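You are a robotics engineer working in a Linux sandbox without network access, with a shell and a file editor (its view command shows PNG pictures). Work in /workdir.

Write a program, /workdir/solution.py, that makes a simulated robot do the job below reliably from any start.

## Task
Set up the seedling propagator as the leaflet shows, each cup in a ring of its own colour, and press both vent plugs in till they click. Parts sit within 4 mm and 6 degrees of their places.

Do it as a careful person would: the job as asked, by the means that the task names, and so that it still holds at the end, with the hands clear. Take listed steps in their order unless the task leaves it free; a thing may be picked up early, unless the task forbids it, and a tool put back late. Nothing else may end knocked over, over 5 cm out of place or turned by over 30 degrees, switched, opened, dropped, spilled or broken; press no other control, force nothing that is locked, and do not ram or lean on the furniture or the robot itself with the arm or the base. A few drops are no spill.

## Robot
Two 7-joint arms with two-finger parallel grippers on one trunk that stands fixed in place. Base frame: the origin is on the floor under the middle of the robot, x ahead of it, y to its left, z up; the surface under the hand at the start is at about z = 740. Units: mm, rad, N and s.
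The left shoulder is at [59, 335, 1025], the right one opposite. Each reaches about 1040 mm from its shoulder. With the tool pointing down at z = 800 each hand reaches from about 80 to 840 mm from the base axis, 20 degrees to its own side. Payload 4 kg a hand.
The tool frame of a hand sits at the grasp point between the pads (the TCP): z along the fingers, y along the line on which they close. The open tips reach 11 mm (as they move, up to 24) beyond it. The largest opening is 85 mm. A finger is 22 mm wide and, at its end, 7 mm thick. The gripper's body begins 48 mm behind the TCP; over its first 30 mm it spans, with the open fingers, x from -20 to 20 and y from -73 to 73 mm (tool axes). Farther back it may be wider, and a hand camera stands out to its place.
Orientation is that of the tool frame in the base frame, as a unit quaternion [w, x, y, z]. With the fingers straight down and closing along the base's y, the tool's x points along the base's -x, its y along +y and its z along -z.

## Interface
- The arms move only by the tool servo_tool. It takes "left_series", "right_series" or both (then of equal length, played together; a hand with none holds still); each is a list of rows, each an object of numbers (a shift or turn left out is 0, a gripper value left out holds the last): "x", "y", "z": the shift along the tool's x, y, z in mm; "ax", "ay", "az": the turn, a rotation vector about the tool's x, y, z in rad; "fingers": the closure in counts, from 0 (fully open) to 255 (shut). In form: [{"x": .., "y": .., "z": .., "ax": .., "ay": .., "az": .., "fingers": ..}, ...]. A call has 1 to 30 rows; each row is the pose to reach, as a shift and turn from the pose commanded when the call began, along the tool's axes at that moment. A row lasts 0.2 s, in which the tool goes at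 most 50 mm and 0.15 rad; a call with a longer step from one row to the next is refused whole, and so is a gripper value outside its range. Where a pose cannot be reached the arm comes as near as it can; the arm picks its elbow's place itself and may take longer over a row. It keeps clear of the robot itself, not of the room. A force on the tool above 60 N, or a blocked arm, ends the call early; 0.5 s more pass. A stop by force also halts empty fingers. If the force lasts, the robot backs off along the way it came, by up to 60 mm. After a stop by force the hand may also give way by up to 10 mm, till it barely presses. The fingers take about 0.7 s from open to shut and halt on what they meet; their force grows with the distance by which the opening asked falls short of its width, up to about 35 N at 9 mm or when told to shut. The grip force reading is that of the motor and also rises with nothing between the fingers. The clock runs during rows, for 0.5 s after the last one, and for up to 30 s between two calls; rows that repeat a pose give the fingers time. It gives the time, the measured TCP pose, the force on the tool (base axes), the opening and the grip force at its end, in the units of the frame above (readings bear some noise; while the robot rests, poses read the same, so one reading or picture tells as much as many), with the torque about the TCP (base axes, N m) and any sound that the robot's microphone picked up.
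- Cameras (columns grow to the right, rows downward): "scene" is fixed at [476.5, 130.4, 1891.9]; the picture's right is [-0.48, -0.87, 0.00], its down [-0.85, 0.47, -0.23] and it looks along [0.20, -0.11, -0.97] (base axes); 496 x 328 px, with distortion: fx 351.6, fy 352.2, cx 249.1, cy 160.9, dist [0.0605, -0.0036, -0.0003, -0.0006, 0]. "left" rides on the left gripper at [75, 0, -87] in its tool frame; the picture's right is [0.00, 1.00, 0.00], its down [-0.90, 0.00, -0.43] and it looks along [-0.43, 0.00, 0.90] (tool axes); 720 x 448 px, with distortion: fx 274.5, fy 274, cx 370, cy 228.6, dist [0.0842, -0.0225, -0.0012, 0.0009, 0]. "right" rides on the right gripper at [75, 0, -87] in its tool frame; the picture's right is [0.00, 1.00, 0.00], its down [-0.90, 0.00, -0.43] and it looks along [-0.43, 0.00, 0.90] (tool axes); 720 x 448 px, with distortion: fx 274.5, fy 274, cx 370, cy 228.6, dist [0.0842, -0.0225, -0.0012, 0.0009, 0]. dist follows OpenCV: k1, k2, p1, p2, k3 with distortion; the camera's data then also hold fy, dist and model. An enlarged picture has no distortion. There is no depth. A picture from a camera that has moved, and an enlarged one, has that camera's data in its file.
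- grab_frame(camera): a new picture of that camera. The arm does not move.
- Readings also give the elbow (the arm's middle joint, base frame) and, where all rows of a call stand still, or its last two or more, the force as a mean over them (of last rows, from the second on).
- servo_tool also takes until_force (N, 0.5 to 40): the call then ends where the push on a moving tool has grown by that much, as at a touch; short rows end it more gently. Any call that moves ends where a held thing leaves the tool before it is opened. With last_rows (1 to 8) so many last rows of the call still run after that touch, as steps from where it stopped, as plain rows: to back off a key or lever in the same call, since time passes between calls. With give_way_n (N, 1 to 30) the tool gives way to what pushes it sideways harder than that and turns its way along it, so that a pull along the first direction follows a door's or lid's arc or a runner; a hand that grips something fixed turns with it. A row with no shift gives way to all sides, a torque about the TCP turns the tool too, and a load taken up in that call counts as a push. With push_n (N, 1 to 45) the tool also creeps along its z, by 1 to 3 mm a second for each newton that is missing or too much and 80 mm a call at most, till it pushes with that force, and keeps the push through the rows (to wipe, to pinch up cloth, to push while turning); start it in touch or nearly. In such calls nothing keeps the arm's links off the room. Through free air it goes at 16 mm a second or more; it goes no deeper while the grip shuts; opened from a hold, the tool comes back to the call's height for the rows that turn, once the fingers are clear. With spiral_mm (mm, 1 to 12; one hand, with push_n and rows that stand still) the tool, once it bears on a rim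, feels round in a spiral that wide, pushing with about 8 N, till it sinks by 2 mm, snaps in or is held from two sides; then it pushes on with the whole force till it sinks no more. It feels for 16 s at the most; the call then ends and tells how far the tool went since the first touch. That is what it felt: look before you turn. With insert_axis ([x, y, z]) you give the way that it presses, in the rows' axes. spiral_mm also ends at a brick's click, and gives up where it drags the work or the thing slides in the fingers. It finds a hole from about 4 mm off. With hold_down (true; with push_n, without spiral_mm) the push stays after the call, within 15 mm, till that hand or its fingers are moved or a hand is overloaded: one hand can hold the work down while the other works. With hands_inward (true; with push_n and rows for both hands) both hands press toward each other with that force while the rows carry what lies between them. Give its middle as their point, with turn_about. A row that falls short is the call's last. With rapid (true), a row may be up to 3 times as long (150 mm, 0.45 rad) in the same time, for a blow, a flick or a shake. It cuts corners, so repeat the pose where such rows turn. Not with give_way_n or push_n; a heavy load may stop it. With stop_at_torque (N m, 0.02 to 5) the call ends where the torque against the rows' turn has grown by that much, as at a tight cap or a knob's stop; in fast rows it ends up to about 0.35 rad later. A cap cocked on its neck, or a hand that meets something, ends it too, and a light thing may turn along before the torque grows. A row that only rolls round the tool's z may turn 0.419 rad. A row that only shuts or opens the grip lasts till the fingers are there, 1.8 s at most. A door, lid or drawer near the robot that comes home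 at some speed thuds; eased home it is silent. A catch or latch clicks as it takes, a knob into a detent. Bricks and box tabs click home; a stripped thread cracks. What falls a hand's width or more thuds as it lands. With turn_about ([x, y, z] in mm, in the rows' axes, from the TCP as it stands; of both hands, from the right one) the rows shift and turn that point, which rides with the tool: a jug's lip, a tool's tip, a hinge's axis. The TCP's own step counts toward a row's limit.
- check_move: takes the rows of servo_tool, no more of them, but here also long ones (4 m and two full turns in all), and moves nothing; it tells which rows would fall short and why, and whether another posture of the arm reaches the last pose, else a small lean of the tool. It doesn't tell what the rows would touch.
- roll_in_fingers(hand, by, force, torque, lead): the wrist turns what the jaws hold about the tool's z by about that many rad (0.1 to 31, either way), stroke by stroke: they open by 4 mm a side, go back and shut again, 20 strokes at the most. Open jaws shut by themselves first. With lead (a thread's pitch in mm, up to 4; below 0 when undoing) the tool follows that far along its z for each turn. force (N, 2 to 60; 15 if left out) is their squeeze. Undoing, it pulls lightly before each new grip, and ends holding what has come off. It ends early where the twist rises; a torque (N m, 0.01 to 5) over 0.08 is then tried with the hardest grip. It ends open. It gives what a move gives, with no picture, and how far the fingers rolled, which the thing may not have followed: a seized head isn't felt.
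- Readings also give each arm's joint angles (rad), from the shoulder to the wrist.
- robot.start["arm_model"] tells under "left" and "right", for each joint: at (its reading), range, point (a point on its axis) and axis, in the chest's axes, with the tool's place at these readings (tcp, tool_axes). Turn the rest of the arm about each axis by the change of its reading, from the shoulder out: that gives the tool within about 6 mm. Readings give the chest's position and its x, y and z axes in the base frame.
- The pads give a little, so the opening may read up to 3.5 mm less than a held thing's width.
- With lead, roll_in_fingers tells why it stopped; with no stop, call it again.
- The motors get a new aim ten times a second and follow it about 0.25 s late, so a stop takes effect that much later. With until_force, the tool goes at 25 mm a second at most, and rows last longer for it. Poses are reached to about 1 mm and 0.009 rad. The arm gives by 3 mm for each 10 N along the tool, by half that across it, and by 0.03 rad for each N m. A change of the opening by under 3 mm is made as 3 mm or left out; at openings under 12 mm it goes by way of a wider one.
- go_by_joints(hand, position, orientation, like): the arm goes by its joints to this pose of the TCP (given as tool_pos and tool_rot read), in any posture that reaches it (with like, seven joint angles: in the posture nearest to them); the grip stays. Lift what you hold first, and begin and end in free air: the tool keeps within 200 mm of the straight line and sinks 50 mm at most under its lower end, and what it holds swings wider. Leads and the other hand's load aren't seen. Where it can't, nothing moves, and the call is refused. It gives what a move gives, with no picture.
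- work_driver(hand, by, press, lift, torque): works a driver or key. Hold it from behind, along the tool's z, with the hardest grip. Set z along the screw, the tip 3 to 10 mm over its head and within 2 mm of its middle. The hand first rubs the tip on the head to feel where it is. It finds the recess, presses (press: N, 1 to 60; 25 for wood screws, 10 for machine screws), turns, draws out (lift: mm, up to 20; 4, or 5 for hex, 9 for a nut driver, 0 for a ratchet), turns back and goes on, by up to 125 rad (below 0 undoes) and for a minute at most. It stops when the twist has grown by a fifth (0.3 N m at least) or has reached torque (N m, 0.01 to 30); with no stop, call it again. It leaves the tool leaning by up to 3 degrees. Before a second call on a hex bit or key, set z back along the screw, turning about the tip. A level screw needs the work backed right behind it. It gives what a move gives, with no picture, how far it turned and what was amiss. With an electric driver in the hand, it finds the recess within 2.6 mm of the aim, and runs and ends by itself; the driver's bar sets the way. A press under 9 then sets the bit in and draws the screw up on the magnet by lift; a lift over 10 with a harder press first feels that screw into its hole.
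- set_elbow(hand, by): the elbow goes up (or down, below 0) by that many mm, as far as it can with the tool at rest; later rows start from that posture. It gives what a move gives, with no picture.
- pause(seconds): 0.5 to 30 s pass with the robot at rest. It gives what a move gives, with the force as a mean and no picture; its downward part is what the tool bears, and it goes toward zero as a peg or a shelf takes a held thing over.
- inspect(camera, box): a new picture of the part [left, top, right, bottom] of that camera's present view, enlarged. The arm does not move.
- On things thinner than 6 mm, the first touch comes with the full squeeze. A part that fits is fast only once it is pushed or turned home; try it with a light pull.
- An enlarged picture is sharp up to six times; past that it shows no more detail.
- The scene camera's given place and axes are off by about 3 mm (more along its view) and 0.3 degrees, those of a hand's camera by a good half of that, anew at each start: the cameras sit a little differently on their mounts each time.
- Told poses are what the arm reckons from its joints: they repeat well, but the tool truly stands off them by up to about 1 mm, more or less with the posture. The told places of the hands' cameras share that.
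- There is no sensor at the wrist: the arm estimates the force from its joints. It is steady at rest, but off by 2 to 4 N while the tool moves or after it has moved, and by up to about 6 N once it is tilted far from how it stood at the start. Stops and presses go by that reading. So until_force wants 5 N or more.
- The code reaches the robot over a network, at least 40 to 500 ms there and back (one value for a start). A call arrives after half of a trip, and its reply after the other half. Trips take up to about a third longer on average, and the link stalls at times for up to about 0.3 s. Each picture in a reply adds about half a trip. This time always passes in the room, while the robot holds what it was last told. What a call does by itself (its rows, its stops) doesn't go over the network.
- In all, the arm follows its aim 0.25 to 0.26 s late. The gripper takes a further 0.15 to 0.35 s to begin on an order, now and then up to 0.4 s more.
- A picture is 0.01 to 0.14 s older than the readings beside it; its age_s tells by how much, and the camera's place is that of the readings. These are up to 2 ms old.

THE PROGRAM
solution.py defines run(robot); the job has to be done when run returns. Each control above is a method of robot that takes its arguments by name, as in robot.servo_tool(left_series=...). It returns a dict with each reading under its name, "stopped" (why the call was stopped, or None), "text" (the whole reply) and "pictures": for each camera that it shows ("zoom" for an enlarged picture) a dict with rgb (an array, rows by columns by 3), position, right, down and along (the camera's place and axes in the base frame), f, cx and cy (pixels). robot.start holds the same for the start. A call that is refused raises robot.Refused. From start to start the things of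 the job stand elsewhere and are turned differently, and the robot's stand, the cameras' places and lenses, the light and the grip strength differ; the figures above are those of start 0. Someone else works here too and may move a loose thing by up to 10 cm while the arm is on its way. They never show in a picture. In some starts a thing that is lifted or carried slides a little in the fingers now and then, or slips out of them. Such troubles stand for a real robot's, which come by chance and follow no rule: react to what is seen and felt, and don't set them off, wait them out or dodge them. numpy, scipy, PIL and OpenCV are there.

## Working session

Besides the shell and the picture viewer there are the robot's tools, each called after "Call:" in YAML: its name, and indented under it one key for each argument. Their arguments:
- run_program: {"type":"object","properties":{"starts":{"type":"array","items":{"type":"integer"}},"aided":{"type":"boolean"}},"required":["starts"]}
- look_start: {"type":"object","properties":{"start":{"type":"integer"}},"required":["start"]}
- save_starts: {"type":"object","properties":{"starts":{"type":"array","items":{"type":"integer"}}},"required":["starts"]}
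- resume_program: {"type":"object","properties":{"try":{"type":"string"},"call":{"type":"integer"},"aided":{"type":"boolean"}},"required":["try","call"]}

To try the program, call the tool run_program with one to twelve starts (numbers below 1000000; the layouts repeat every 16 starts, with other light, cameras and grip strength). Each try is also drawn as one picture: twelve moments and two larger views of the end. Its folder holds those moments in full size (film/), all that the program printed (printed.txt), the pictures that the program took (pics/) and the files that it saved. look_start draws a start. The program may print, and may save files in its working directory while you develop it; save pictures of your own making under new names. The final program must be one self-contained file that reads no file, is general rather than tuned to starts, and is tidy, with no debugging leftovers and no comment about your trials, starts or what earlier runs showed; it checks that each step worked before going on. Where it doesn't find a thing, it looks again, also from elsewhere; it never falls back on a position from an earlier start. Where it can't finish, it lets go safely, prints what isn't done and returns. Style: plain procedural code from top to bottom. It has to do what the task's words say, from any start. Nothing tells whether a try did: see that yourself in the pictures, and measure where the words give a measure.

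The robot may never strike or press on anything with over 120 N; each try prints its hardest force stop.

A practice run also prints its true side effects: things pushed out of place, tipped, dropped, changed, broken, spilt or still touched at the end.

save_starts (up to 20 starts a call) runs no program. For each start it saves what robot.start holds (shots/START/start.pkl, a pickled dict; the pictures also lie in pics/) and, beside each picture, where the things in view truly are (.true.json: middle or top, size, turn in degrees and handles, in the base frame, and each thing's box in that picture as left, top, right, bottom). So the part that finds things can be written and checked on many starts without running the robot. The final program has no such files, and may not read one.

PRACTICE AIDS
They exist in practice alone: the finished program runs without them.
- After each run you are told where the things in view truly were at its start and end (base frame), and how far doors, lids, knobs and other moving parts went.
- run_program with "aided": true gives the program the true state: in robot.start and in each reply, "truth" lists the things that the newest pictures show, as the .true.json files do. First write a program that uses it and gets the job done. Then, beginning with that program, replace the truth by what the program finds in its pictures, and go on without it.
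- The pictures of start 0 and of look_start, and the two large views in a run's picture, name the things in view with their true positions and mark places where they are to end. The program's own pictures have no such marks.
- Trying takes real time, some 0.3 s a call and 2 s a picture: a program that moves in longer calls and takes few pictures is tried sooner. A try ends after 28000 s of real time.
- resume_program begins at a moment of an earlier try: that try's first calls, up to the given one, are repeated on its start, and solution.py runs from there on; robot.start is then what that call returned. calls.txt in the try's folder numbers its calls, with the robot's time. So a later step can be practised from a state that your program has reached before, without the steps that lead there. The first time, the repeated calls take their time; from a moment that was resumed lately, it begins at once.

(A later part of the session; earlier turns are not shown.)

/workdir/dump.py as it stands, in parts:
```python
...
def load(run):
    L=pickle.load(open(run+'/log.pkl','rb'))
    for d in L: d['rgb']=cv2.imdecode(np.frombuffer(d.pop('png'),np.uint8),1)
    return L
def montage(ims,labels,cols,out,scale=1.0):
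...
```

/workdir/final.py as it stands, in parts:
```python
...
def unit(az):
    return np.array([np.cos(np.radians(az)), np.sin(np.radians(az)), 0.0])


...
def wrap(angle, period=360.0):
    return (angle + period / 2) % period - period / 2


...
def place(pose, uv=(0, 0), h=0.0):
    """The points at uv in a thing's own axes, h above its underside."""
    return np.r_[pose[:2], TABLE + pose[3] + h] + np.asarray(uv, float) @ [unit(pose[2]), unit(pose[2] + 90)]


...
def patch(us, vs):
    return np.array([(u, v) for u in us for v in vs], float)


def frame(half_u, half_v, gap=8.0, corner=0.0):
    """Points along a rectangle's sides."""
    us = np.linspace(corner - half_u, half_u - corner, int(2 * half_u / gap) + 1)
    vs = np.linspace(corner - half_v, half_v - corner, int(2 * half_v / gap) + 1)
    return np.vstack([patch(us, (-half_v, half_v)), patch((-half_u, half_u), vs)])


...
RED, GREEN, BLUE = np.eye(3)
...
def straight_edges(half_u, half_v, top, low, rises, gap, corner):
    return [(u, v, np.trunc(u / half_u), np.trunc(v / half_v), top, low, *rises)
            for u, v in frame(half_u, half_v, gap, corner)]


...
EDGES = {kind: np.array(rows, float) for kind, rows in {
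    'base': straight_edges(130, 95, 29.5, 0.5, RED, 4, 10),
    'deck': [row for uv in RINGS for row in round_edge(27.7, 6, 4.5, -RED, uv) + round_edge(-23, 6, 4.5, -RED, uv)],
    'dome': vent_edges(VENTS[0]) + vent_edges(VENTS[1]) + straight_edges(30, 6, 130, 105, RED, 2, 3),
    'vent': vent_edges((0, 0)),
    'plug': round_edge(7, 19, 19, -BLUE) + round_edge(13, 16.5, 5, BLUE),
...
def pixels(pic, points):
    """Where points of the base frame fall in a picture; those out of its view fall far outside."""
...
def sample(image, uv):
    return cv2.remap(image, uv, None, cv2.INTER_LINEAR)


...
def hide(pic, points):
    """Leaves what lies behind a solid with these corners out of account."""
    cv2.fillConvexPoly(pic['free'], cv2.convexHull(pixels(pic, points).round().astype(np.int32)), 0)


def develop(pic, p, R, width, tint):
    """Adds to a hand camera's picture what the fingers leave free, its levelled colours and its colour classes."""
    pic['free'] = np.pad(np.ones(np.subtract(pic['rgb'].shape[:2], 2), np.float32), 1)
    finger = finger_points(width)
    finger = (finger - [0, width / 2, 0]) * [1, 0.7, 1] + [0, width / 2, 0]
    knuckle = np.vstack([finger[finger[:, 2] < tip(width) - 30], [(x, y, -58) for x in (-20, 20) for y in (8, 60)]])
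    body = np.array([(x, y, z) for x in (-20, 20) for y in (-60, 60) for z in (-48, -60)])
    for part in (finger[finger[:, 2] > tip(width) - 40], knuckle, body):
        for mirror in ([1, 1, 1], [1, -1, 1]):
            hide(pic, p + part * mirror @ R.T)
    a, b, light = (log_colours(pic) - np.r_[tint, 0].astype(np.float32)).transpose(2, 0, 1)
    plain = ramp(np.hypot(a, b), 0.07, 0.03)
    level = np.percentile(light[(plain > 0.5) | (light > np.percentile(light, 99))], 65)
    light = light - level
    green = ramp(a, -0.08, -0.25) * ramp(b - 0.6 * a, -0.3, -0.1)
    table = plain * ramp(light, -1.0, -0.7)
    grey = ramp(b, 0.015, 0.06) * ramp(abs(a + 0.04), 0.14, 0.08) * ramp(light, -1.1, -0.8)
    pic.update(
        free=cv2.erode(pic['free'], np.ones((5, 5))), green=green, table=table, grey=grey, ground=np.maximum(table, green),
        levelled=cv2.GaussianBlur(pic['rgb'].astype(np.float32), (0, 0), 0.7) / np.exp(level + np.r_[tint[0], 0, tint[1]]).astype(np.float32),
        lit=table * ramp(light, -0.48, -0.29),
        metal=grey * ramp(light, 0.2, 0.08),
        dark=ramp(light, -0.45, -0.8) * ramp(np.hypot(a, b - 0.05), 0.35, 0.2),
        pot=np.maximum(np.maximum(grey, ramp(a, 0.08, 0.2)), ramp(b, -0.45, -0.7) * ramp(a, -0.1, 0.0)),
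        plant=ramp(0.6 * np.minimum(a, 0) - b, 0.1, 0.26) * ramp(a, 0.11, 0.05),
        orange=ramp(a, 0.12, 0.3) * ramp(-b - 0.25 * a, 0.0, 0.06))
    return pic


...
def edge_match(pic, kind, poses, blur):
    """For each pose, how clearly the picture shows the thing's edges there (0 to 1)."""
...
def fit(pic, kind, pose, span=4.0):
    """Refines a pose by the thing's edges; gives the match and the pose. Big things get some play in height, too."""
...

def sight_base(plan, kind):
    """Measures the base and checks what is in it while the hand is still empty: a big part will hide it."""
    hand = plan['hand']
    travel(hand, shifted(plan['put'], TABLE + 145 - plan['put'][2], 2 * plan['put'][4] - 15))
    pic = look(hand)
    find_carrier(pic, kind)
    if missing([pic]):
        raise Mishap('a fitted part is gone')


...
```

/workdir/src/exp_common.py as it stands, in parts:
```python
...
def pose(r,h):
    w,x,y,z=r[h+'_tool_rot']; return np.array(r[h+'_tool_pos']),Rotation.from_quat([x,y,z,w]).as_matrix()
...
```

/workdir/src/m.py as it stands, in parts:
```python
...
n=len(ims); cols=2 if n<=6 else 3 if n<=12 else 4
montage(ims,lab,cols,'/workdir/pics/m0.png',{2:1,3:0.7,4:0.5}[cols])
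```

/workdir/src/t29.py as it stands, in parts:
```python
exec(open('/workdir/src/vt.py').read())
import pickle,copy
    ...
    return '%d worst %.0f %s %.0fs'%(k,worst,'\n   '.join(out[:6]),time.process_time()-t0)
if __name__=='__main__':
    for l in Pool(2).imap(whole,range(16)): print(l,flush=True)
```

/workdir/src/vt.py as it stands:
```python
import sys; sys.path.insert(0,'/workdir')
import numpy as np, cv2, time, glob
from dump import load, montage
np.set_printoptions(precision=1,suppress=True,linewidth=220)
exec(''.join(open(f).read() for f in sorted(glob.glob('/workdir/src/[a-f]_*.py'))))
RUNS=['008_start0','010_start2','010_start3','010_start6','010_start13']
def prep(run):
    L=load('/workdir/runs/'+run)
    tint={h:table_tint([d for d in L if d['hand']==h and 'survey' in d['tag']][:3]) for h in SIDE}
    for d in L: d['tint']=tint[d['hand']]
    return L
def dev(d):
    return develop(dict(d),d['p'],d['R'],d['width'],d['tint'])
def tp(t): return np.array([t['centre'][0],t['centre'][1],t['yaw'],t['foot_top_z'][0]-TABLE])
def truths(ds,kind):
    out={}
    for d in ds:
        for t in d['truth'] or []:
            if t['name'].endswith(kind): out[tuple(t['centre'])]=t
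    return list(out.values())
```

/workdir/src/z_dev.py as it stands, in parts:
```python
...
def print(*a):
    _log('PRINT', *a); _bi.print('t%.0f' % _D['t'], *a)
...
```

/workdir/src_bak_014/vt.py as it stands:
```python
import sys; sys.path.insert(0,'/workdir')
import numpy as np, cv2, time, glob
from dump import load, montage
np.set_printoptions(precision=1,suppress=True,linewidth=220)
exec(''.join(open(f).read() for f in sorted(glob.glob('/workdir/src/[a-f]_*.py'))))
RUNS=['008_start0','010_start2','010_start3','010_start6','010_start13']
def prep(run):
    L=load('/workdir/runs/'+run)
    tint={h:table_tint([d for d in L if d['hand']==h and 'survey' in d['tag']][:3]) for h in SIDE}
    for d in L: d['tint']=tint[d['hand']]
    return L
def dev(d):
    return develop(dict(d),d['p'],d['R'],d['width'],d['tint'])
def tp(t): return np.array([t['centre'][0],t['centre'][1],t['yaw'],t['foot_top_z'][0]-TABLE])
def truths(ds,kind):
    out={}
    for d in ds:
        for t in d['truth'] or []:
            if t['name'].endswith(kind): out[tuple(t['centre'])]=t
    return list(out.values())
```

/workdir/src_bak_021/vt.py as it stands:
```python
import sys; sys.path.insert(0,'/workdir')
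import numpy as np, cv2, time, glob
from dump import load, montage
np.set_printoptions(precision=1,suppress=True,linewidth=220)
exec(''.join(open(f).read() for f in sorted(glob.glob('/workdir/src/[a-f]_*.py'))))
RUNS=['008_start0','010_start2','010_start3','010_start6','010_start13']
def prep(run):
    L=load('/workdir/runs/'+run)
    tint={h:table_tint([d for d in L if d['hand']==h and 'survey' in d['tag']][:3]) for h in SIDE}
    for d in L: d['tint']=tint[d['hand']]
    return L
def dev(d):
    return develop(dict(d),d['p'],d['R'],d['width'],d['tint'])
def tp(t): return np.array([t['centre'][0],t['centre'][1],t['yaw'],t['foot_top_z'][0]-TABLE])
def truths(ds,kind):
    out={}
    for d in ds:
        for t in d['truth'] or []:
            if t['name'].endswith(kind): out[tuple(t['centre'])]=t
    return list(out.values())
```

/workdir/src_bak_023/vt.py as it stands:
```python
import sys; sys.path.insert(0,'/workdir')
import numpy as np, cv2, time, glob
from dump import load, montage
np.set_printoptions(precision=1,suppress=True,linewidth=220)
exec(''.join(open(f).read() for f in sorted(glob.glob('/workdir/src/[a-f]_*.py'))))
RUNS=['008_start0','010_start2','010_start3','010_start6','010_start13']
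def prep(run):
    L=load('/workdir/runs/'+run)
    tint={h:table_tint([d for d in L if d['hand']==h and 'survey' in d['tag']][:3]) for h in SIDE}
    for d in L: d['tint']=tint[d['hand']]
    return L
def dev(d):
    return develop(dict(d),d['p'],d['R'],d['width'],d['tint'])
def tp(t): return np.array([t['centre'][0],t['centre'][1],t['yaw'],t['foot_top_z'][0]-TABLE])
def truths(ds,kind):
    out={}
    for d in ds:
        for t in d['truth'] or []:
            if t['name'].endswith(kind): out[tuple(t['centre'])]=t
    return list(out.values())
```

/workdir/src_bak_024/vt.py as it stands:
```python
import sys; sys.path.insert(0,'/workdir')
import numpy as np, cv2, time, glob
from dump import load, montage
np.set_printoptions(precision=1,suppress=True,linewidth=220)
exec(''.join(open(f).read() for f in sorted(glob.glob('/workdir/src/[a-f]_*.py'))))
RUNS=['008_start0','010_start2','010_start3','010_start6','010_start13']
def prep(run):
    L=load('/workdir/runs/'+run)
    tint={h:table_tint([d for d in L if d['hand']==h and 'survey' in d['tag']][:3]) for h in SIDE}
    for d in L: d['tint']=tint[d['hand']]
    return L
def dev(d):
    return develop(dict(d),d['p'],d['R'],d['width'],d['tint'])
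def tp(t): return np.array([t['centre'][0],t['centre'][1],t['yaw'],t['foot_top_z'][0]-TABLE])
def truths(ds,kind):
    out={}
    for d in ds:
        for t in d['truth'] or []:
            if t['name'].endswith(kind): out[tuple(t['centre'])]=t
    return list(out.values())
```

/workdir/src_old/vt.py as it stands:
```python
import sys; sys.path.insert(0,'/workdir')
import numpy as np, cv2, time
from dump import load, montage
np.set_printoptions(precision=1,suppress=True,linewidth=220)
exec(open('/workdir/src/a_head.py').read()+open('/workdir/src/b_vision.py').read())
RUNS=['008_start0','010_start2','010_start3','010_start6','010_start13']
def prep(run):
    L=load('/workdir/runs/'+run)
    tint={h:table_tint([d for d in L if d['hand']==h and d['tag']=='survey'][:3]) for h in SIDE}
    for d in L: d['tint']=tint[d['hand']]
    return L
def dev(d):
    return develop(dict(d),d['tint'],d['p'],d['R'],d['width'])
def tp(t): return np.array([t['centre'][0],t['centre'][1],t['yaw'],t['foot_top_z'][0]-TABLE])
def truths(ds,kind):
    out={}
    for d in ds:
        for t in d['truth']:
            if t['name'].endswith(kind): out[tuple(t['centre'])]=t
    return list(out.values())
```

View /workdir/pics/a.png

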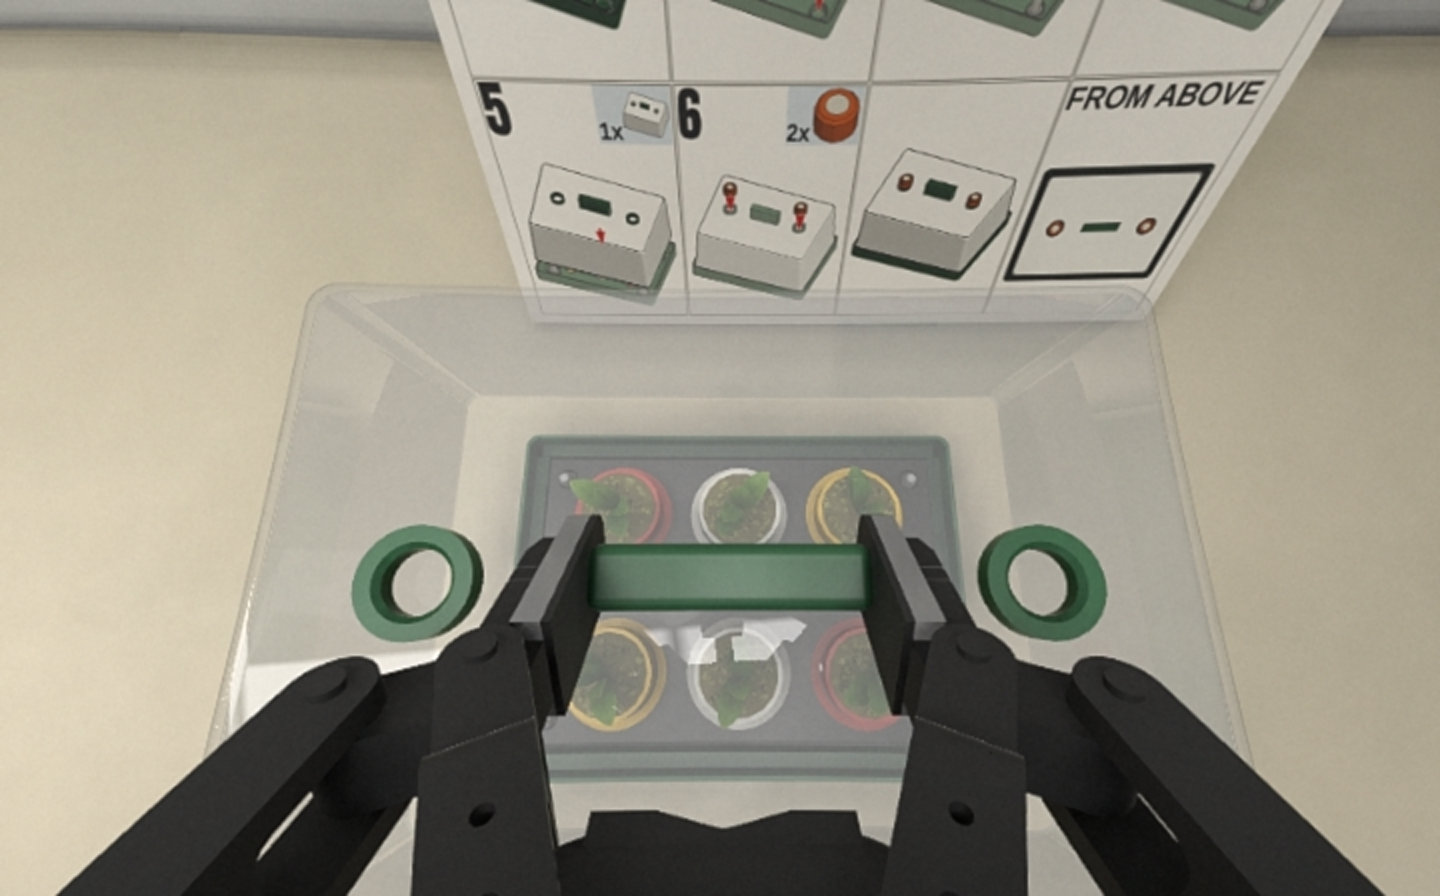

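```bash
cd /workdir; cat > src/t30.py <<'E'
exec(open('/workdir/src/vt.py').read())
import pickle,re
out=[]
for f in sorted(glob.glob('/workdir/runs/0[12][0-9]_*/log.pkl')):
    if int(f.split('/')[-2][:3])<14: continue
    L=pickle.load(open(f,'rb')); last=None
    lens=re.search(r"lens \{'l': ([\d.]+), 'r': ([\d.]+)",open(f.replace('log.pkl','log.txt')).read())
    for i,d in enumerate(L):
        if not d.get('truth') or d.get('tint') is None: continue
        if 'sight_base' in d['tag'] and 'dome' in d['tag']: last=d
        if 'aim' in d['tag'] and d['tag'].endswith('dome') and truths([d],'dome') and truths([d],'base'):
            sc=float(lens[1 if d['hand']=='left' else 2]) if lens else 1.0
            out.append(dict(name=f.split('/')[-2]+'#%d'%i,aim=d,sight=last,scale=sc))
pickle.dump(out,open('/workdir/domes.pkl','wb')); print(len(out),[(o['name'][:3]+o['name'][9:],o['scale']) for o in out])
E
timeout 500 python3 src/t30.py
```

```text
36 [('01422#56', 1.0), ('01429#64', 1.0), ('01532#54', 1.0), ('01533#57', 1.0), ('01534#61', 1.0), ('01535#54', 1.0), ('01536#54', 1.0), ('01537#56', 1.0), ('01539#76', 1.0), ('01641#63', 1.0), ('01643#54', 1.0), ('01644#54', 1.0), ('01645#56', 1.0), ('01646#56', 1.0), ('01647#54', 1.0), ('01648#61', 1.0), ('01649#54', 1.0), ('01650#54', 1.0), ('02263#54', 1.0), ('02264#54', 1.0), ('02265#61', 1.0), ('02266#54', 1.0), ('02268#54', 1.0), ('02273#68', 1.0), ('02275#54', 1.0), ('02483#74', 1.012), ('02485#70', 0.997), ('02487#58', 1.001), ('02492#54', 1.009), ('02493#56', 1.013), ('02496#60', 1.004), ('025111#62', 1.002), ('025112#54', 0.992), ('025117#56', 1.008), ('025121#54', 1.0), ('025124#62', 1.004)]
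```

```bash
cd /workdir; cat > src/t31.py <<'E'
exec(open('/workdir/src/vt.py').read())
import pickle
D=pickle.load(open('/workdir/domes.pkl','rb'))
def pic_of(d,sc):
    d=dict(d); d['rgb']=cv2.imdecode(np.frombuffer(d['png'],np.uint8),1); d['fy']=d.get('fy',d['f'])*sc; d['f']=d['f']*sc
    return develop(d,d['p'],d['R'],d['width'],d['tint'])
if __name__=='__main__':
    ims=[];lab=[]
    for o in D[::3]:
        pic=pic_of(o['aim'],o['scale']); ims.append(pic['rgb'][120:448,170:570]); lab.append(o['name'])
        t=tp(truths([o['aim']],'dome')[0]); m,p=fit(pic,'dome',t,7.0)
        # profile across far edge and side edges
        prof=[]
        s=1 if unit(p[2]+90)[0]>0 else -1
        for v in np.arange(84,94,1.0):
            uv=pixels(pic,place(p,patch(np.arange(-90,91,3),(s*v,)))[None]); prof.append(sample(pic['levelled'],uv)[0].mean(0))
        print(o['name'],'%.0f'%o['aim']['tilt'],' '.join('%.2f/%.2f'%(q[0],q[2]) for q in prof))
    montage(ims,lab,4,'/workdir/pics/m0.png',1)
E
OMP_NUM_THREADS=1 timeout 500 python3 src/t31.py
```

```text
014_start22#56 40 0.95/1.01 0.95/1.02 0.96/1.03 0.97/1.03 0.97/1.04 0.96/1.04 0.95/1.03 0.94/1.03 0.94/1.03 0.94/1.03
015_start33#57 40 0.91/0.98 0.92/0.98 0.92/0.99 0.90/0.98 0.89/0.97 0.88/0.97 0.87/0.97 0.87/0.97 0.87/0.97 0.87/0.97
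015_start36#54 50 0.98/1.02 0.98/1.03 0.98/1.03 0.98/1.03 0.95/1.01 0.92/0.98 0.90/0.97 0.89/0.97 0.89/0.96 0.89/0.96
016_start41#63 40 0.89/0.93 0.89/0.94 0.90/0.94 0.90/0.95 0.91/0.95 0.91/0.96 0.89/0.95 0.86/0.92 0.84/0.90 0.84/0.90
016_start45#56 40 0.93/0.97 0.93/0.97 0.94/0.98 0.94/0.98 0.94/0.99 0.94/0.99 0.92/0.98 0.90/0.96 0.88/0.94 0.87/0.94
016_start48#61 40 0.91/0.97 0.92/0.98 0.92/0.98 0.93/0.99 0.93/0.99 0.93/0.99 0.91/0.98 0.89/0.96 0.87/0.95 0.87/0.95
022_start63#54 40 0.90/0.95 0.91/0.96 0.92/0.97 0.92/0.97 0.91/0.97 0.87/0.94 0.85/0.92 0.84/0.91 0.84/0.92 0.84/0.92
022_start66#54 35 0.95/1.01 0.95/1.01 0.96/1.02 0.96/1.02 0.95/1.02 0.93/1.01 0.91/1.00 0.90/0.99 0.90/0.99 0.90/1.00
022_start75#54 45 0.87/0.94 0.87/0.94 0.85/0.93 0.84/0.92 0.83/0.92 0.83/0.92 0.82/0.91 0.82/0.91 0.82/0.91 0.82/0.91
024_start87#58 50 0.86/0.94 0.86/0.95 0.86/0.95 0.86/0.95 0.85/0.95 0.85/0.95 0.85/0.96 0.85/0.96 0.86/0.97 0.86/0.97
024_start96#60 40 0.87/0.94 0.88/0.94 0.88/0.94 0.89/0.95 0.90/0.96 0.90/0.96 0.88/0.95 0.87/0.94 0.86/0.93 0.85/0.93
025_start117#56 40 0.89/0.93 0.89/0.93 0.89/0.94 0.89/0.94 0.90/0.94 0.89/0.94 0.88/0.93 0.86/0.92 0.84/0.91 0.82/0.90
```

View /workdir/pics/m0.png

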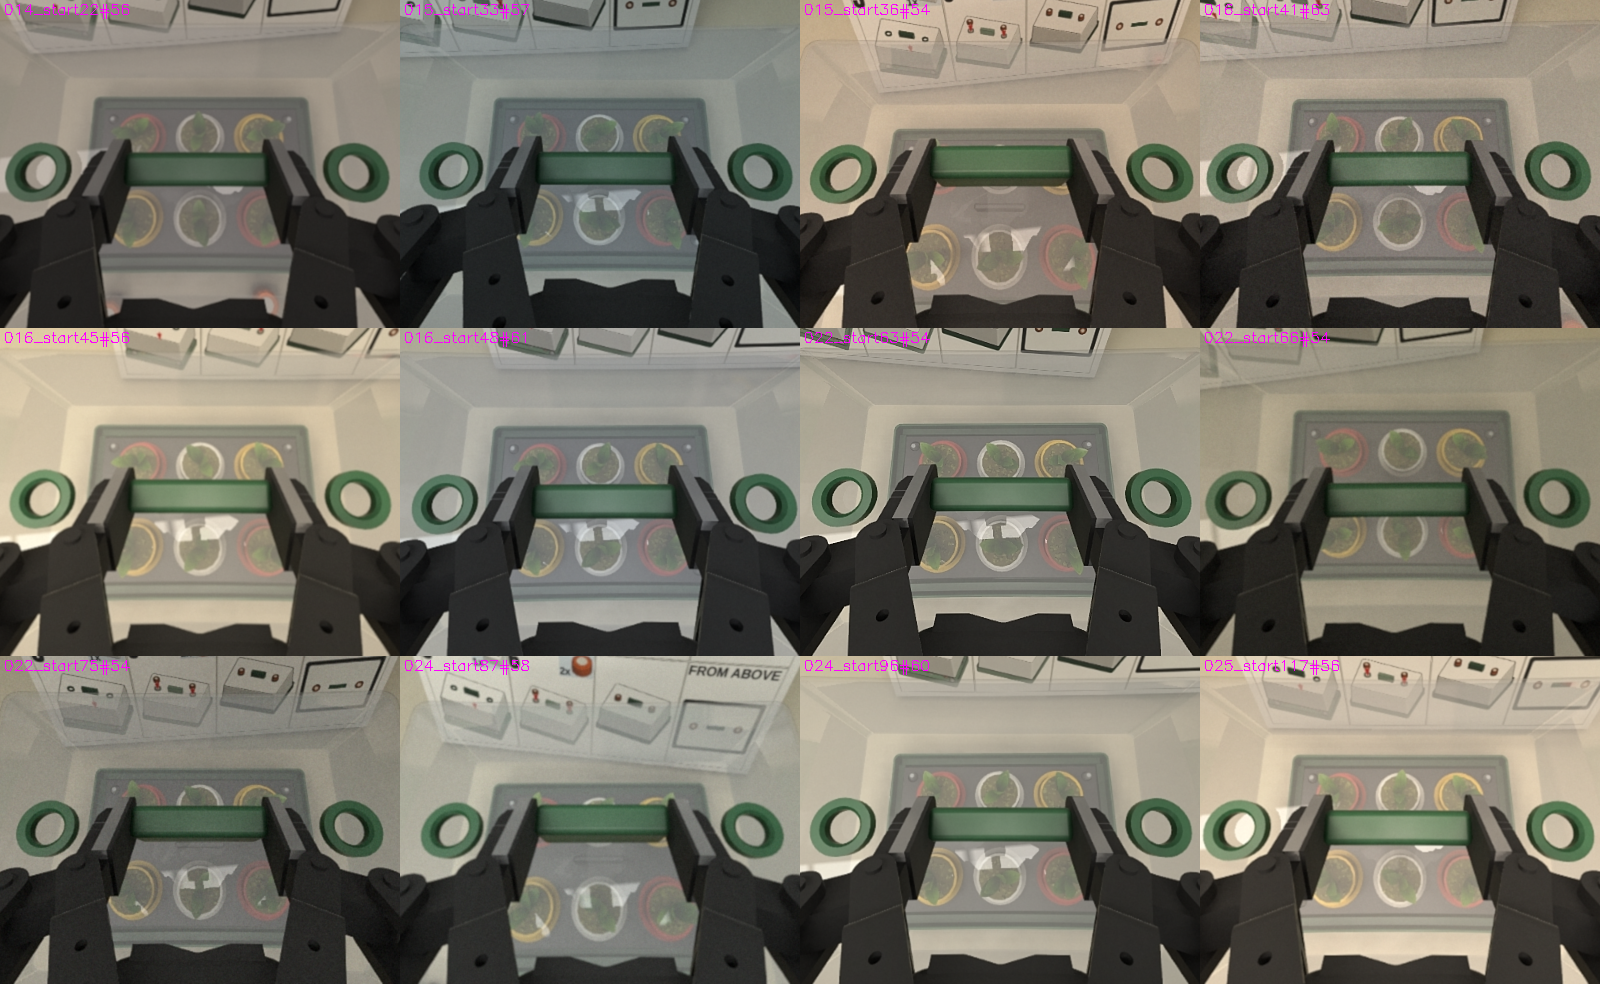

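```bash
cd /workdir; cat > src/t32.py <<'E'
exec(open('/workdir/src/t31.py').read().split("if __name__")[0])
from multiprocessing import Pool
def fitz(pic, kind, pose, span=4.0):
    size = np.abs(EDGES[kind][:, :2]).max()
    turns = np.degrees(1 / size) if size > 50 else 0.0
    best = pose
    for step, n in ((span / 6, 6), (0.6, 2), (0.4, 1), (0.4, 1), (0.2, 1), (0.2, 1), (0.1, 1), (0.1, 1)):
        k = np.arange(-n, n + 1) * step
        tries = best + np.stack(np.meshgrid(k, k, k[::1 + (n > 2)] * turns if turns else [0.0], k * 2 if turns and n < 6 else [0.0]), -1).reshape(-1, 4)
        match = edge_match(pic, kind, tries, 0.7 * step) * (1 - 0.001 * (tries[:, 3] - pose[3]) ** 2)
        best = tries[match.argmax()]
    return float(match.max()), best
HU,HV=[float(a) for a in sys.argv[1:3]]
EDGES['skirt']=np.array(straight_edges(HU,HV,0,0,-3*RED,2,12),float)
def one(o):
    pic=pic_of(o['aim'],o['scale']); t=tp(truths([o['aim']],'dome')[0]); b=tp(truths([o['aim']],'base')[0])
    def e(p,t): d=p-t; d[2]=wrap(d[2],180); return d
    m,p=fitz(pic,'dome',t,7.0); ms,ps=fitz(pic,'skirt',np.r_[p[:3],t[3]],5.0); mb,pb=fitz(pic,'base',b,6.0)
    sg=e(fitz(pic_of(o['sight'],o['scale']),'base',b,6.0)[1],b) if o['sight'] else np.full(4,np.nan)
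    return o['name'],o['aim']['tilt'],ms,e(p,t),e(ps,t),e(pb,b),sg
R=Pool(2).map(one,D)
for n,tl,ms,a,s,b,g in R: print('%-16s %.0f m%.2f dome'%(n,tl,ms),a,'skirt',s,'base',b,'| skirt-base',(s-b),'dome-base',(a-b)[:3],'dome-sight',(a-g)[:3])
np.set_printoptions(precision=2)
for nm,f in (('skirt-base',lambda r:r[4]-r[5]),('dome-base',lambda r:r[3]-r[5]),('dome-sight',lambda r:r[3]-r[6]),('skirt-sight',lambda r:r[4]-r[6]),('dome-avg',lambda r:r[3]-(r[5]+r[6])/2)):
    v=np.array([f(r) for r in R]); print(nm,'mean',np.nanmean(v,0),'sd',np.nanstd(v,0),'max',np.nanmax(abs(v-np.nanmean(v,0)),0))
pickle.dump(R,open('/workdir/domeR.pkl','wb'))
E
OMP_NUM_THREADS=1 timeout 550 python3 src/t32.py 123.5 88.5
```

```text
014_start22#56   40 m0.40 dome [-0.7  2.8  0.5  1.2] skirt [0.1 2.9 0.5 1.2] base [-0.5  2.9  0.4 -1. ] | skirt-base [0.6 0.  0.1 2.2] dome-base [-0.2 -0.1  0. ] dome-sight [-0.9  0.2  0.1]
014_start29#64   40 m0.51 dome [-1.5 -0.7  0.4  1.6] skirt [ 0.1 -0.6  0.4  2.4] base [-0.4  0.2  0.4 -0.6] | skirt-base [ 0.5 -0.8  0.   3. ] dome-base [-1.1 -0.9  0. ] dome-sight [-1.1 -1.  -0. ]
015_start32#54   40 m0.45 dome [-2.1  0.4 -0.6  3. ] skirt [-0.2  0.1 -0.5  3.8] base [-0.5  1.  -0.5  0.2] | skirt-base [ 0.3 -0.9  0.   3.6] dome-base [-1.6 -0.6 -0.1] dome-sight [-1.   0.4  0.1]
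015_start33#57   40 m0.46 dome [ 1.6 -2.7 -0.1 -3. ] skirt [ 1.4 -3.2 -0.1 -2.4] base [ 1.4 -2.8 -0.1 -4. ] | skirt-base [ 0.  -0.4  0.1  1.6] dome-base [0.2 0.1 0.1] dome-sight [-0.  -0.1  0.1]
015_start34#61   35 m0.41 dome [ 2.2  0.9 -0.2  0.6] skirt [ 3.   0.6 -0.1  1.6] base [ 3.8  0.8 -0.2 -2.4] | skirt-base [-0.8 -0.2  0.1  4. ] dome-base [-1.6  0.1 -0. ] dome-sight [-1.1 -0.1 -0.1]
015_start35#54   35 m0.46 dome [-1.3  0.   0.3  2.6] skirt [-0.9 -1.4  0.8  2.4] base [-0.3 -0.6  0.1  0. ] | skirt-base [-0.6 -0.8  0.7  2.4] dome-base [-1.   0.6  0.3] dome-sight [-0.6 -0.1  0.3]
015_start36#54   50 m0.52 dome [-0.3 -0.7 -0.3  1. ] skirt [-0.9 -1.2 -0.2  1.2] base [-0.9  0.3 -0.5 -1. ] | skirt-base [-0.  -1.5  0.3  2.2] dome-base [ 0.6 -1.   0.2] dome-sight [-0.1 -0.2  0.1]
015_start37#56   40 m0.49 dome [ 1.8 -1.3  0.4 -1.2] skirt [ 2.4 -1.1  0.3 -1.2] base [ 2.3 -0.8  0.5 -1.8] | skirt-base [ 0.1 -0.3 -0.2  0.6] dome-base [-0.5 -0.5 -0.1] dome-sight [ 0.  -1.1  0.1]
015_start39#76   50 m0.27 dome [-0.8  0.8 -0.3  5.2] skirt [ 0.5  2.4 -0.5  4. ] base [0.4 0.6 0.7 2.8] | skirt-base [ 0.1  1.8 -1.2  1.2] dome-base [-1.2  0.2 -1. ] dome-sight [-0.9 -0.3 -0.8]
016_start41#63   40 m0.51 dome [-0.1  1.5  0.1  1.8] skirt [ 1.   2.5 -0.1  2.4] base [ 2.1  1.6 -0.2 -1. ] | skirt-base [-1.1  0.9  0.2  3.4] dome-base [-2.2 -0.1  0.3] dome-sight [-1.6  0.7  0.3]
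016_start43#54   45 m0.46 dome [ 0.4  0.2 -0.4  2.6] skirt [ 0.9 -0.5  0.3  3.6] base [1.  0.7 0.1 0.4] | skirt-base [-0.1 -1.2  0.3  3.2] dome-base [-0.6 -0.5 -0.5] dome-sight [ 0.1  0.4 -0.7]
016_start44#54   55 m0.30 dome [-0.7  0.1 -0.3  2.2] skirt [-1.4  1.2 -1.1  1.8] base [ 1.5  0.  -0.8  1.2] | skirt-base [-2.9  1.2 -0.2  0.6] dome-base [-2.2  0.1  0.5] dome-sight [-0.9  0.2 -0.5]
016_start45#56   40 m0.49 dome [-0.9  1.3 -0.4  0.6] skirt [ 0.9  1.6 -0.3  1.4] base [-0.8  0.4 -0.  -1.6] | skirt-base [ 1.7  1.2 -0.3  3. ] dome-base [-0.1  0.9 -0.3] dome-sight [-1.1  0.4 -0.2]
016_start46#56   45 m0.52 dome [ 1.8 -1.7 -0.2  0.4] skirt [-0.  -2.7 -0.   0.6] base [ 0.6 -1.8  0.2 -1.6] | skirt-base [-0.6 -0.9 -0.2  2.2] dome-base [ 1.2  0.1 -0.4] dome-sight [ 0.9  0.2 -0.5]
016_start47#54   40 m0.45 dome [-0.6  0.7  0.3  2.2] skirt [1.1 0.8 0.4 3.4] base [ 0.7  1.6  0.2 -0.4] | skirt-base [ 0.4 -0.8  0.2  3.8] dome-base [-1.3 -0.9  0. ] dome-sight [-1.5 -0.7  0.2]
016_start48#61   40 m0.50 dome [ 1.1 -1.9  0.3  1.6] skirt [ 2.3 -2.3  0.3  1.8] base [ 2.1 -1.2  0.5 -0.2] | skirt-base [ 0.2 -1.1 -0.2  2. ] dome-base [-1.  -0.7 -0.2] dome-sight [-1.1 -0.9 -0.1]
016_start49#54   40 m0.41 dome [0.3 1.2 0.2 2.2] skirt [1.  0.5 0.3 2.2] base [ 1.5  1.7  0.3 -0.4] | skirt-base [-0.5 -1.2 -0.   2.6] dome-base [-1.2 -0.5 -0.1] dome-sight [-1.2 -0.9 -0.2]
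016_start50#54   35 m0.48 dome [-0.7  0.9  0.2  2.8] skirt [0.  0.3 0.3 3.2] base [ 0.5  0.7  0.5 -0.4] | skirt-base [-0.5 -0.4 -0.2  3.6] dome-base [-1.2  0.2 -0.3] dome-sight [-0.8 -0.1 -0.2]
022_start63#54   40 m0.56 dome [ 1.2  0.  -0.5 -1.2] skirt [ 1.7  0.5 -0.7 -0.4] base [ 1.1  0.9 -0.4 -2.4] | skirt-base [ 0.6 -0.4 -0.3  2. ] dome-base [ 0.1 -0.9 -0.2] dome-sight [ 0.7 -0.7 -0.2]
022_start64#54   40 m0.47 dome [-1.6  0.8  0.1  1.6] skirt [0.4 1.  0.  2.4] base [-1.1  0.7  0.3 -1.6] | skirt-base [ 1.5  0.3 -0.2  4. ] dome-base [-0.5  0.1 -0.2] dome-sight [-0.9  0.3 -0.1]
022_start65#61   40 m0.47 dome [ 0.9  0.  -0.5  0. ] skirt [-0.6  0.2 -0.5 -0.2] base [ 1.   0.7 -0.  -4.4] | skirt-base [-1.6 -0.5 -0.5  4.2] dome-base [-0.1 -0.7 -0.5] dome-sight [ 1.  -0.6 -0.3]
022_start66#54   35 m0.47 dome [0.1 1.5 0.4 1.2] skirt [0.2 1.4 0.3 1. ] base [ 0.3  1.7  0.  -1.2] | skirt-base [-0.1 -0.3  0.3  2.2] dome-base [-0.2 -0.2  0.4] dome-sight [-0.1 -0.3  0.3]
022_start68#54   50 m0.53 dome [ 0.8  2.6  0.  -1.2] skirt [2.2 3.2 0.  0.2] base [ 1.7  2.9  0.1 -1.6] | skirt-base [ 0.5  0.3 -0.   1.8] dome-base [-0.9 -0.3 -0.1] dome-sight [-2.1 -0.8 -0.1]
022_start73#68   40 m0.54 dome [-1.1  1.5  0.1  2. ] skirt [-1.   0.5  0.4  1.4] base [-1.4  1.4  0.1 -1. ] | skirt-base [ 0.4 -0.9  0.3  2.4] dome-base [0.3 0.1 0. ] dome-sight [-0.1  0.6 -0.1]
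022_start75#54   45 m0.44 dome [ 2.   1.5  0.  -2.6] skirt [ 0.3  1.1 -0.1 -2.4] base [ 0.2  1.2 -0.  -4.4] | skirt-base [ 0.1 -0.1 -0.   2. ] dome-base [1.8 0.3 0. ] dome-sight [2.4 1.3 0.4]
024_start83#74   35 m0.41 dome [ 0.4 -1.  -0.3  2.6] skirt [ 1.7 -0.8 -0.3  1.6] base [ 1.2 -1.1  0.  -1.6] | skirt-base [ 0.5  0.3 -0.3  3.2] dome-base [-0.8  0.1 -0.3] dome-sight [-0.5  0.3 -0.2]
024_start85#70   40 m0.43 dome [-2.  -1.4  0.1 -0.8] skirt [-0.6 -1.3  0.1  0.4] base [-1.4 -1.6  0.1 -2.6] | skirt-base [0.8 0.3 0.  3. ] dome-base [-0.6  0.2  0. ] dome-sight [-1.2 -0.3 -0.1]
024_start87#58   50 m0.35 dome [-1.5 -2.4 -0.4 -3.2] skirt [-1.3 -1.4 -0.3 -2.6] base [-2.9 -1.2 -0.5 -2.2] | skirt-base [ 1.6 -0.2  0.1 -0.4] dome-base [ 1.4 -1.2  0.1] dome-sight [-0.2  0.  -0.2]
024_start92#54   55 m0.39 dome [ 1.7  0.4 -0.5  3.4] skirt [-1.5 -1.   2.9  1.8] base [ 1.6 -0.6  0.4 -0.2] | skirt-base [-3.1 -0.4  2.5  2. ] dome-base [ 0.1  1.  -0.8] dome-sight [-2.5  0.  -0.4]
024_start93#56   35 m0.47 dome [ 0.3  1.8 -0.1  2. ] skirt [1.4 1.1 0.2 0.8] base [ 2.7  1.7  0.1 -2.4] | skirt-base [-1.3 -0.6  0.1  3.2] dome-base [-2.4  0.1 -0.2] dome-sight [-1.3 -0.1 -0.3]
024_start96#60   40 m0.45 dome [-1.   0.9 -0.3  1. ] skirt [ 0.5  1.8 -0.2  1.2] base [-0.5 -0.1  0.  -1.8] | skirt-base [ 1.   1.9 -0.3  3. ] dome-base [-0.5  1.  -0.3] dome-sight [-1.2  0.6 -0.4]
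025_start111#62  40 m0.51 dome [-1.3 -1.4 -0.1  1.2] skirt [-0.2 -2.   0.   1.4] base [-0.4 -1.   0.2 -1.6] | skirt-base [ 0.2 -1.  -0.1  3. ] dome-base [-0.9 -0.4 -0.2] dome-sight [-1.3 -0.4 -0. ]
025_start112#54  40 m0.52 dome [ 1.3  2.9  0.  -0.6] skirt [ 1.8  3.9 -0.   0.8] base [ 0.5  3.5 -0.  -0.8] | skirt-base [ 1.3  0.4 -0.   1.6] dome-base [ 0.8 -0.6  0. ] dome-sight [ 0.6 -0.2  0.2]
025_start117#56  40 m0.48 dome [1.3 2.4 0.1 1.8] skirt [3.1 1.9 0.5 1.4] base [ 2.1  1.5  0.4 -1.6] | skirt-base [1.  0.4 0.1 3. ] dome-base [-0.8  0.9 -0.3] dome-sight [-0.3  0.7 -0.1]
025_start121#54  40 m0.47 dome [-0.9  0.   0.1  0.2] skirt [-0.2 -0.5  0.1  0.8] base [-1.1 -0.3  0.1 -1.8] | skirt-base [ 0.9 -0.2 -0.1  2.6] dome-base [ 0.2  0.3 -0.1] dome-sight [-0.8 -0.5 -0. ]
025_start124#62  55 m0.32 dome [-0.1 -0.2 -0.4  0.6] skirt [-0.2  0.4 -1.3  0.8] base [1.4 0.5 0.  1.2] | skirt-base [-1.6 -0.1 -1.3 -0.4] dome-base [-1.5 -0.7 -0.4] dome-sight [-2.7 -0.  -0.4]
skirt-base mean [-0.01 -0.17 -0.01  2.43] sd [1.09 0.8  0.56 1.11] max [3.09 2.07 2.5  2.83]
dome-base mean [-0.54 -0.12 -0.13  2.2 ] sd [0.97 0.58 0.3  1.23] max [2.31 1.15 0.84 3.2 ]
dome-sight mean [-0.65 -0.09 -0.11  2.49] sd [0.98 0.54 0.28 0.86] max [3.02 1.39 0.72 2.71]
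skirt-sight mean [-0.12 -0.13  0.01  2.73] sd [1.24 0.88 0.63 0.91] max [5.58 1.87 2.93 1.87]
dome-avg mean [-0.6  -0.1  -0.12  2.35] sd [0.88 0.48 0.27 0.88] max [2.66 0.94 0.78 2.05]
```

```bash
cd /workdir; cat > src/t30.py <<'E'
exec(open('/workdir/src/vt.py').read())
import pickle,re
out=[]
for f in sorted(glob.glob('/workdir/runs/0[12][0-9]_*/log.pkl')):
    if int(f.split('/')[-2][:3])<14: continue
    L=pickle.load(open(f,'rb')); last=None
    lens=re.search(r"lens \{'l': ([\d.]+), 'r': ([\d.]+)",open(f.replace('log.pkl','log.txt')).read())
    for i,d in enumerate(L):
        if not d.get('truth') or d.get('tint') is None: continue
        for k in ('dome','deck'):
            if 'sight_base' in d['tag'] and k in d['tag']: last=d
            if 'aim' in d['tag'] and d['tag'].endswith(k) and truths([d],k) and truths([d],'base') and 'aim' not in L[i-1]['tag']:
                sc=float(lens[1 if d['hand']=='left' else 2]) if lens else 1.0
                out.append(dict(name=f.split('/')[-2]+'#%d'%i,aim=d,sight=last,scale=sc,kind=k,pick=L[i-1],exam=L[i-2]))
pickle.dump(out,open('/workdir/domes.pkl','wb')); print(len(out),set((o['exam']['tag'],o['pick']['tag']) for o in out))
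E
timeout 500 python3 src/t30.py; cat > src/t33.py <<'E'
exec(open('/workdir/src/t32.py').read().split("HU,HV")[0])
def one(o):
    k=o['kind']
    def e(d,kind):
        if d is None or not truths([d],kind): return np.full(4,np.nan)
        t=tp(truths([d],kind)[0]); pic=pic_of(d,o['scale'])
        if kind=='base' and k=='deck' and d is o['aim']: hide(pic,place(tp(truths([d],k)[0]),frame(113,78),3))
        x=fitz(pic,kind,t,6.0)[1]-t; x[2]=wrap(x[2],180)
        a=d['az']; x[:2]=[x[:2]@unit(a)[:2],x[:2]@unit(a+90)[:2]]
        return x
    return o['name'],k,o['aim']['tilt'],e(o['exam'],k),e(o['pick'],k),e(o['aim'],k),e(o['aim'],'base'),e(o['sight'],'base')
R=Pool(2).map(one,D); pickle.dump(R,open('/workdir/domeR.pkl','wb'))
np.set_printoptions(precision=2)
for k in ('dome','deck'):
  for nm,f in (('hand-base',lambda r:r[5]-r[6]),('hand-sight',lambda r:r[5]-r[7]),('hand-avg',lambda r:r[5]-(r[6]+r[7])/2),('exam-sight',lambda r:r[3]-r[7]),('exam-pick+hand-sight',lambda r:r[3]-r[4]+r[5]-r[7]),('exam-pick+hand-avg',lambda r:r[3]-r[4]+r[5]-(r[6]+r[7])/2),('hand-pick',lambda r:r[5]-r[4]),('exam-pick',lambda r:r[3]-r[4]),('base-sight',lambda r:r[6]-r[7])):
    v=np.array([f(r) for r in R if r[1]==k]); print(k,nm,len(v),'mean',np.nanmean(v,0),'sd',np.nanstd(v,0),'max',np.nanmax(abs(v-np.nanmean(v,0)),0))
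E
OMP_NUM_THREADS=1 timeout 550 python3 src/t33.py
```

```text
78 {('pick/look dome', 'pick/look dome'), ('examine/examine/look deck', 'pick/look deck'), ('examine/examine/look dome', 'pick/look dome'), ('pick/look deck', 'pick/look deck')}
dome hand-base 36 mean [-0.5  -0.13 -0.13  2.18] sd [0.98 0.58 0.3  1.23] max [2.3  1.23 0.77 3.18]
dome hand-sight 36 mean [-0.62 -0.09 -0.11  2.48] sd [0.98 0.54 0.27 0.85] max [3.02 1.39 0.65 2.72]
dome hand-avg 36 mean [-0.56 -0.11 -0.12  2.33] sd [0.89 0.49 0.26 0.87] max [2.66 0.93 0.71 2.07]
dome exam-sight 36 mean [-0.28  0.22  0.03  1.28] sd [0.73 0.61 0.36 0.6 ] max [1.65 2.09 0.84 1.32]
dome exam-pick+hand-sight 36 mean [-0.29  0.13 -0.11  2.22] sd [0.85 0.65 0.27 0.78] max [2.29 1.53 0.65 1.98]
dome exam-pick+hand-avg 36 mean [-0.24  0.11 -0.12  2.08] sd [0.74 0.57 0.26 0.65] max [1.74 1.23 0.59 1.68]
dome hand-pick 36 mean [-0.01 -0.09 -0.14  0.94] sd [0.62 0.7  0.4  0.58] max [1.44 1.61 1.05 1.34]
dome exam-pick 36 mean [ 0.32  0.22  0.   -0.26] sd [0.48 0.31 0.07 0.72] max [1.26 0.75 0.13 1.94]
dome base-sight 36 mean [-0.11  0.04  0.02  0.29] sd [0.81 0.54 0.23 1.19] max [2.49 1.14 0.99 2.91]
deck hand-base 42 mean [ 0.29  0.22 -0.02  0.75] sd [1.64 1.24 0.3  1.83] max [4.8  3.93 0.84 6.05]
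deck hand-sight 42 mean [-0.    0.04 -0.06  1.21] sd [1.24 0.82 0.26 1.74] max [5.2  3.21 0.97 6.39]
deck hand-avg 42 mean [ 0.14  0.13 -0.04  0.98] sd [1.37 0.78 0.27 1.68] max [5.   2.32 0.91 6.22]
deck exam-sight 42 mean [ 0.3   0.4  -0.03  0.39] sd [0.8  0.89 0.47 1.05] max [3.37 3.4  0.94 4.59]
deck exam-pick+hand-sight 42 mean [ 0.13  0.26 -0.06  1.25] sd [1.14 0.83 0.26 1.62] max [5.06 3.41 1.04 7.15]
deck exam-pick+hand-avg 42 mean [ 0.27  0.35 -0.03  1.02] sd [1.24 0.81 0.27 1.47] max [4.86 2.73 0.98 6.98]
deck hand-pick 42 mean [-0.17 -0.14 -0.02  0.87] sd [0.88 0.66 0.45 1.07] max [4.89 2.29 0.88 6.33]
deck exam-pick 42 mean [0.13 0.22 0.01 0.04] sd [0.42 0.32 0.05 0.81] max [1.01 0.7  0.13 2.04]
deck base-sight 42 mean [-0.29 -0.18 -0.05  0.47] sd [0.97 1.42 0.18 1.23] max [3.02 7.14 0.7  3.73]
```

```bash
cd /workdir; python3 - <<'E'
import re,glob,numpy as np
np.set_printoptions(precision=1,suppress=True)
for s in (63,64,68,73,66):
    L=[re.match(r'EXP dome off \((.*?)\) step (\S+) short (\S+) true \[(.*?)\] own \[(.*?)\] kick (\S+).*base \[(.*?)\]',l) for l in open('runs/022_start%d/log.txt'%s) if l.startswith('EXP dome')]
    if s==66: L=L[:9]
    off=np.array([m[1].split(',') for m in L],float); sh=np.array([m[3] for m in L],float); tr=np.array([m[4].split() for m in L],float); own=np.array([m[5].split() for m in L],float)
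    d=own-off; c=sh>6; b=np.median(d[~c],0)
    print(s,'free sd',(d[~c]-b).std(0),'bias',b,'true-own',np.median((tr-own)[~c],0))
    ok=0
    for t,h in zip(tr[c],d[c]-b):
        a=np.degrees(np.arccos(t@h/np.linalg.norm(t)/np.linalg.norm(h))); ok+=a<50
        if a>=50: print('   ',t,h,round(a))
    print('  good',ok,'of',c.sum())
E
grep -n "wrist_torque" src/z_dev.py
```

```text
63 free sd [0.3 0.3] bias [-0.1 -0.2] true-own [0.3 1.3]
    [-2.  1.] [-0.6 -0.5] 66
    [3. 1.] [0.1 0.3] 53
    [-1. -2.] [0.4 0.4] 162
    [3. 2.] [-0.6  1. ] 87
  good 21 of 25
64 free sd [0.6 0.4] bias [ 1.3 -0.6] true-own [-1.3 -0.2]
    [ 3. -1.] [0.6 0.4] 52
  good 24 of 25
68 free sd [1.1 0.8] bias [1.5 0.5] true-own [ 0.3 -0.9]
    [2. 1.] [ 1.4 -0.8] 54
    [-4. -1.] [-1.2  0.9] 54
    [ 1. -2.] [1.8 2.1] 114
    [ 3. -3.] [2.1 1.4] 77
    [ 3. -3.] [3.  0.3] 52
  good 21 of 26
73 free sd [0.6 0.5] bias [ 1.2 -0.6] true-own [-0.8  0.8]
    [3. 1.] [0.  0.8] 72
    [4. 2.] [-0.1  0.3] 82
    [-1.  0.] [-0.5  0.9] 61
  good 23 of 26
66 free sd [0.1 1. ] bias [0.3 0.1] true-own [-0.3  0.9]
  good 7 of 7
```

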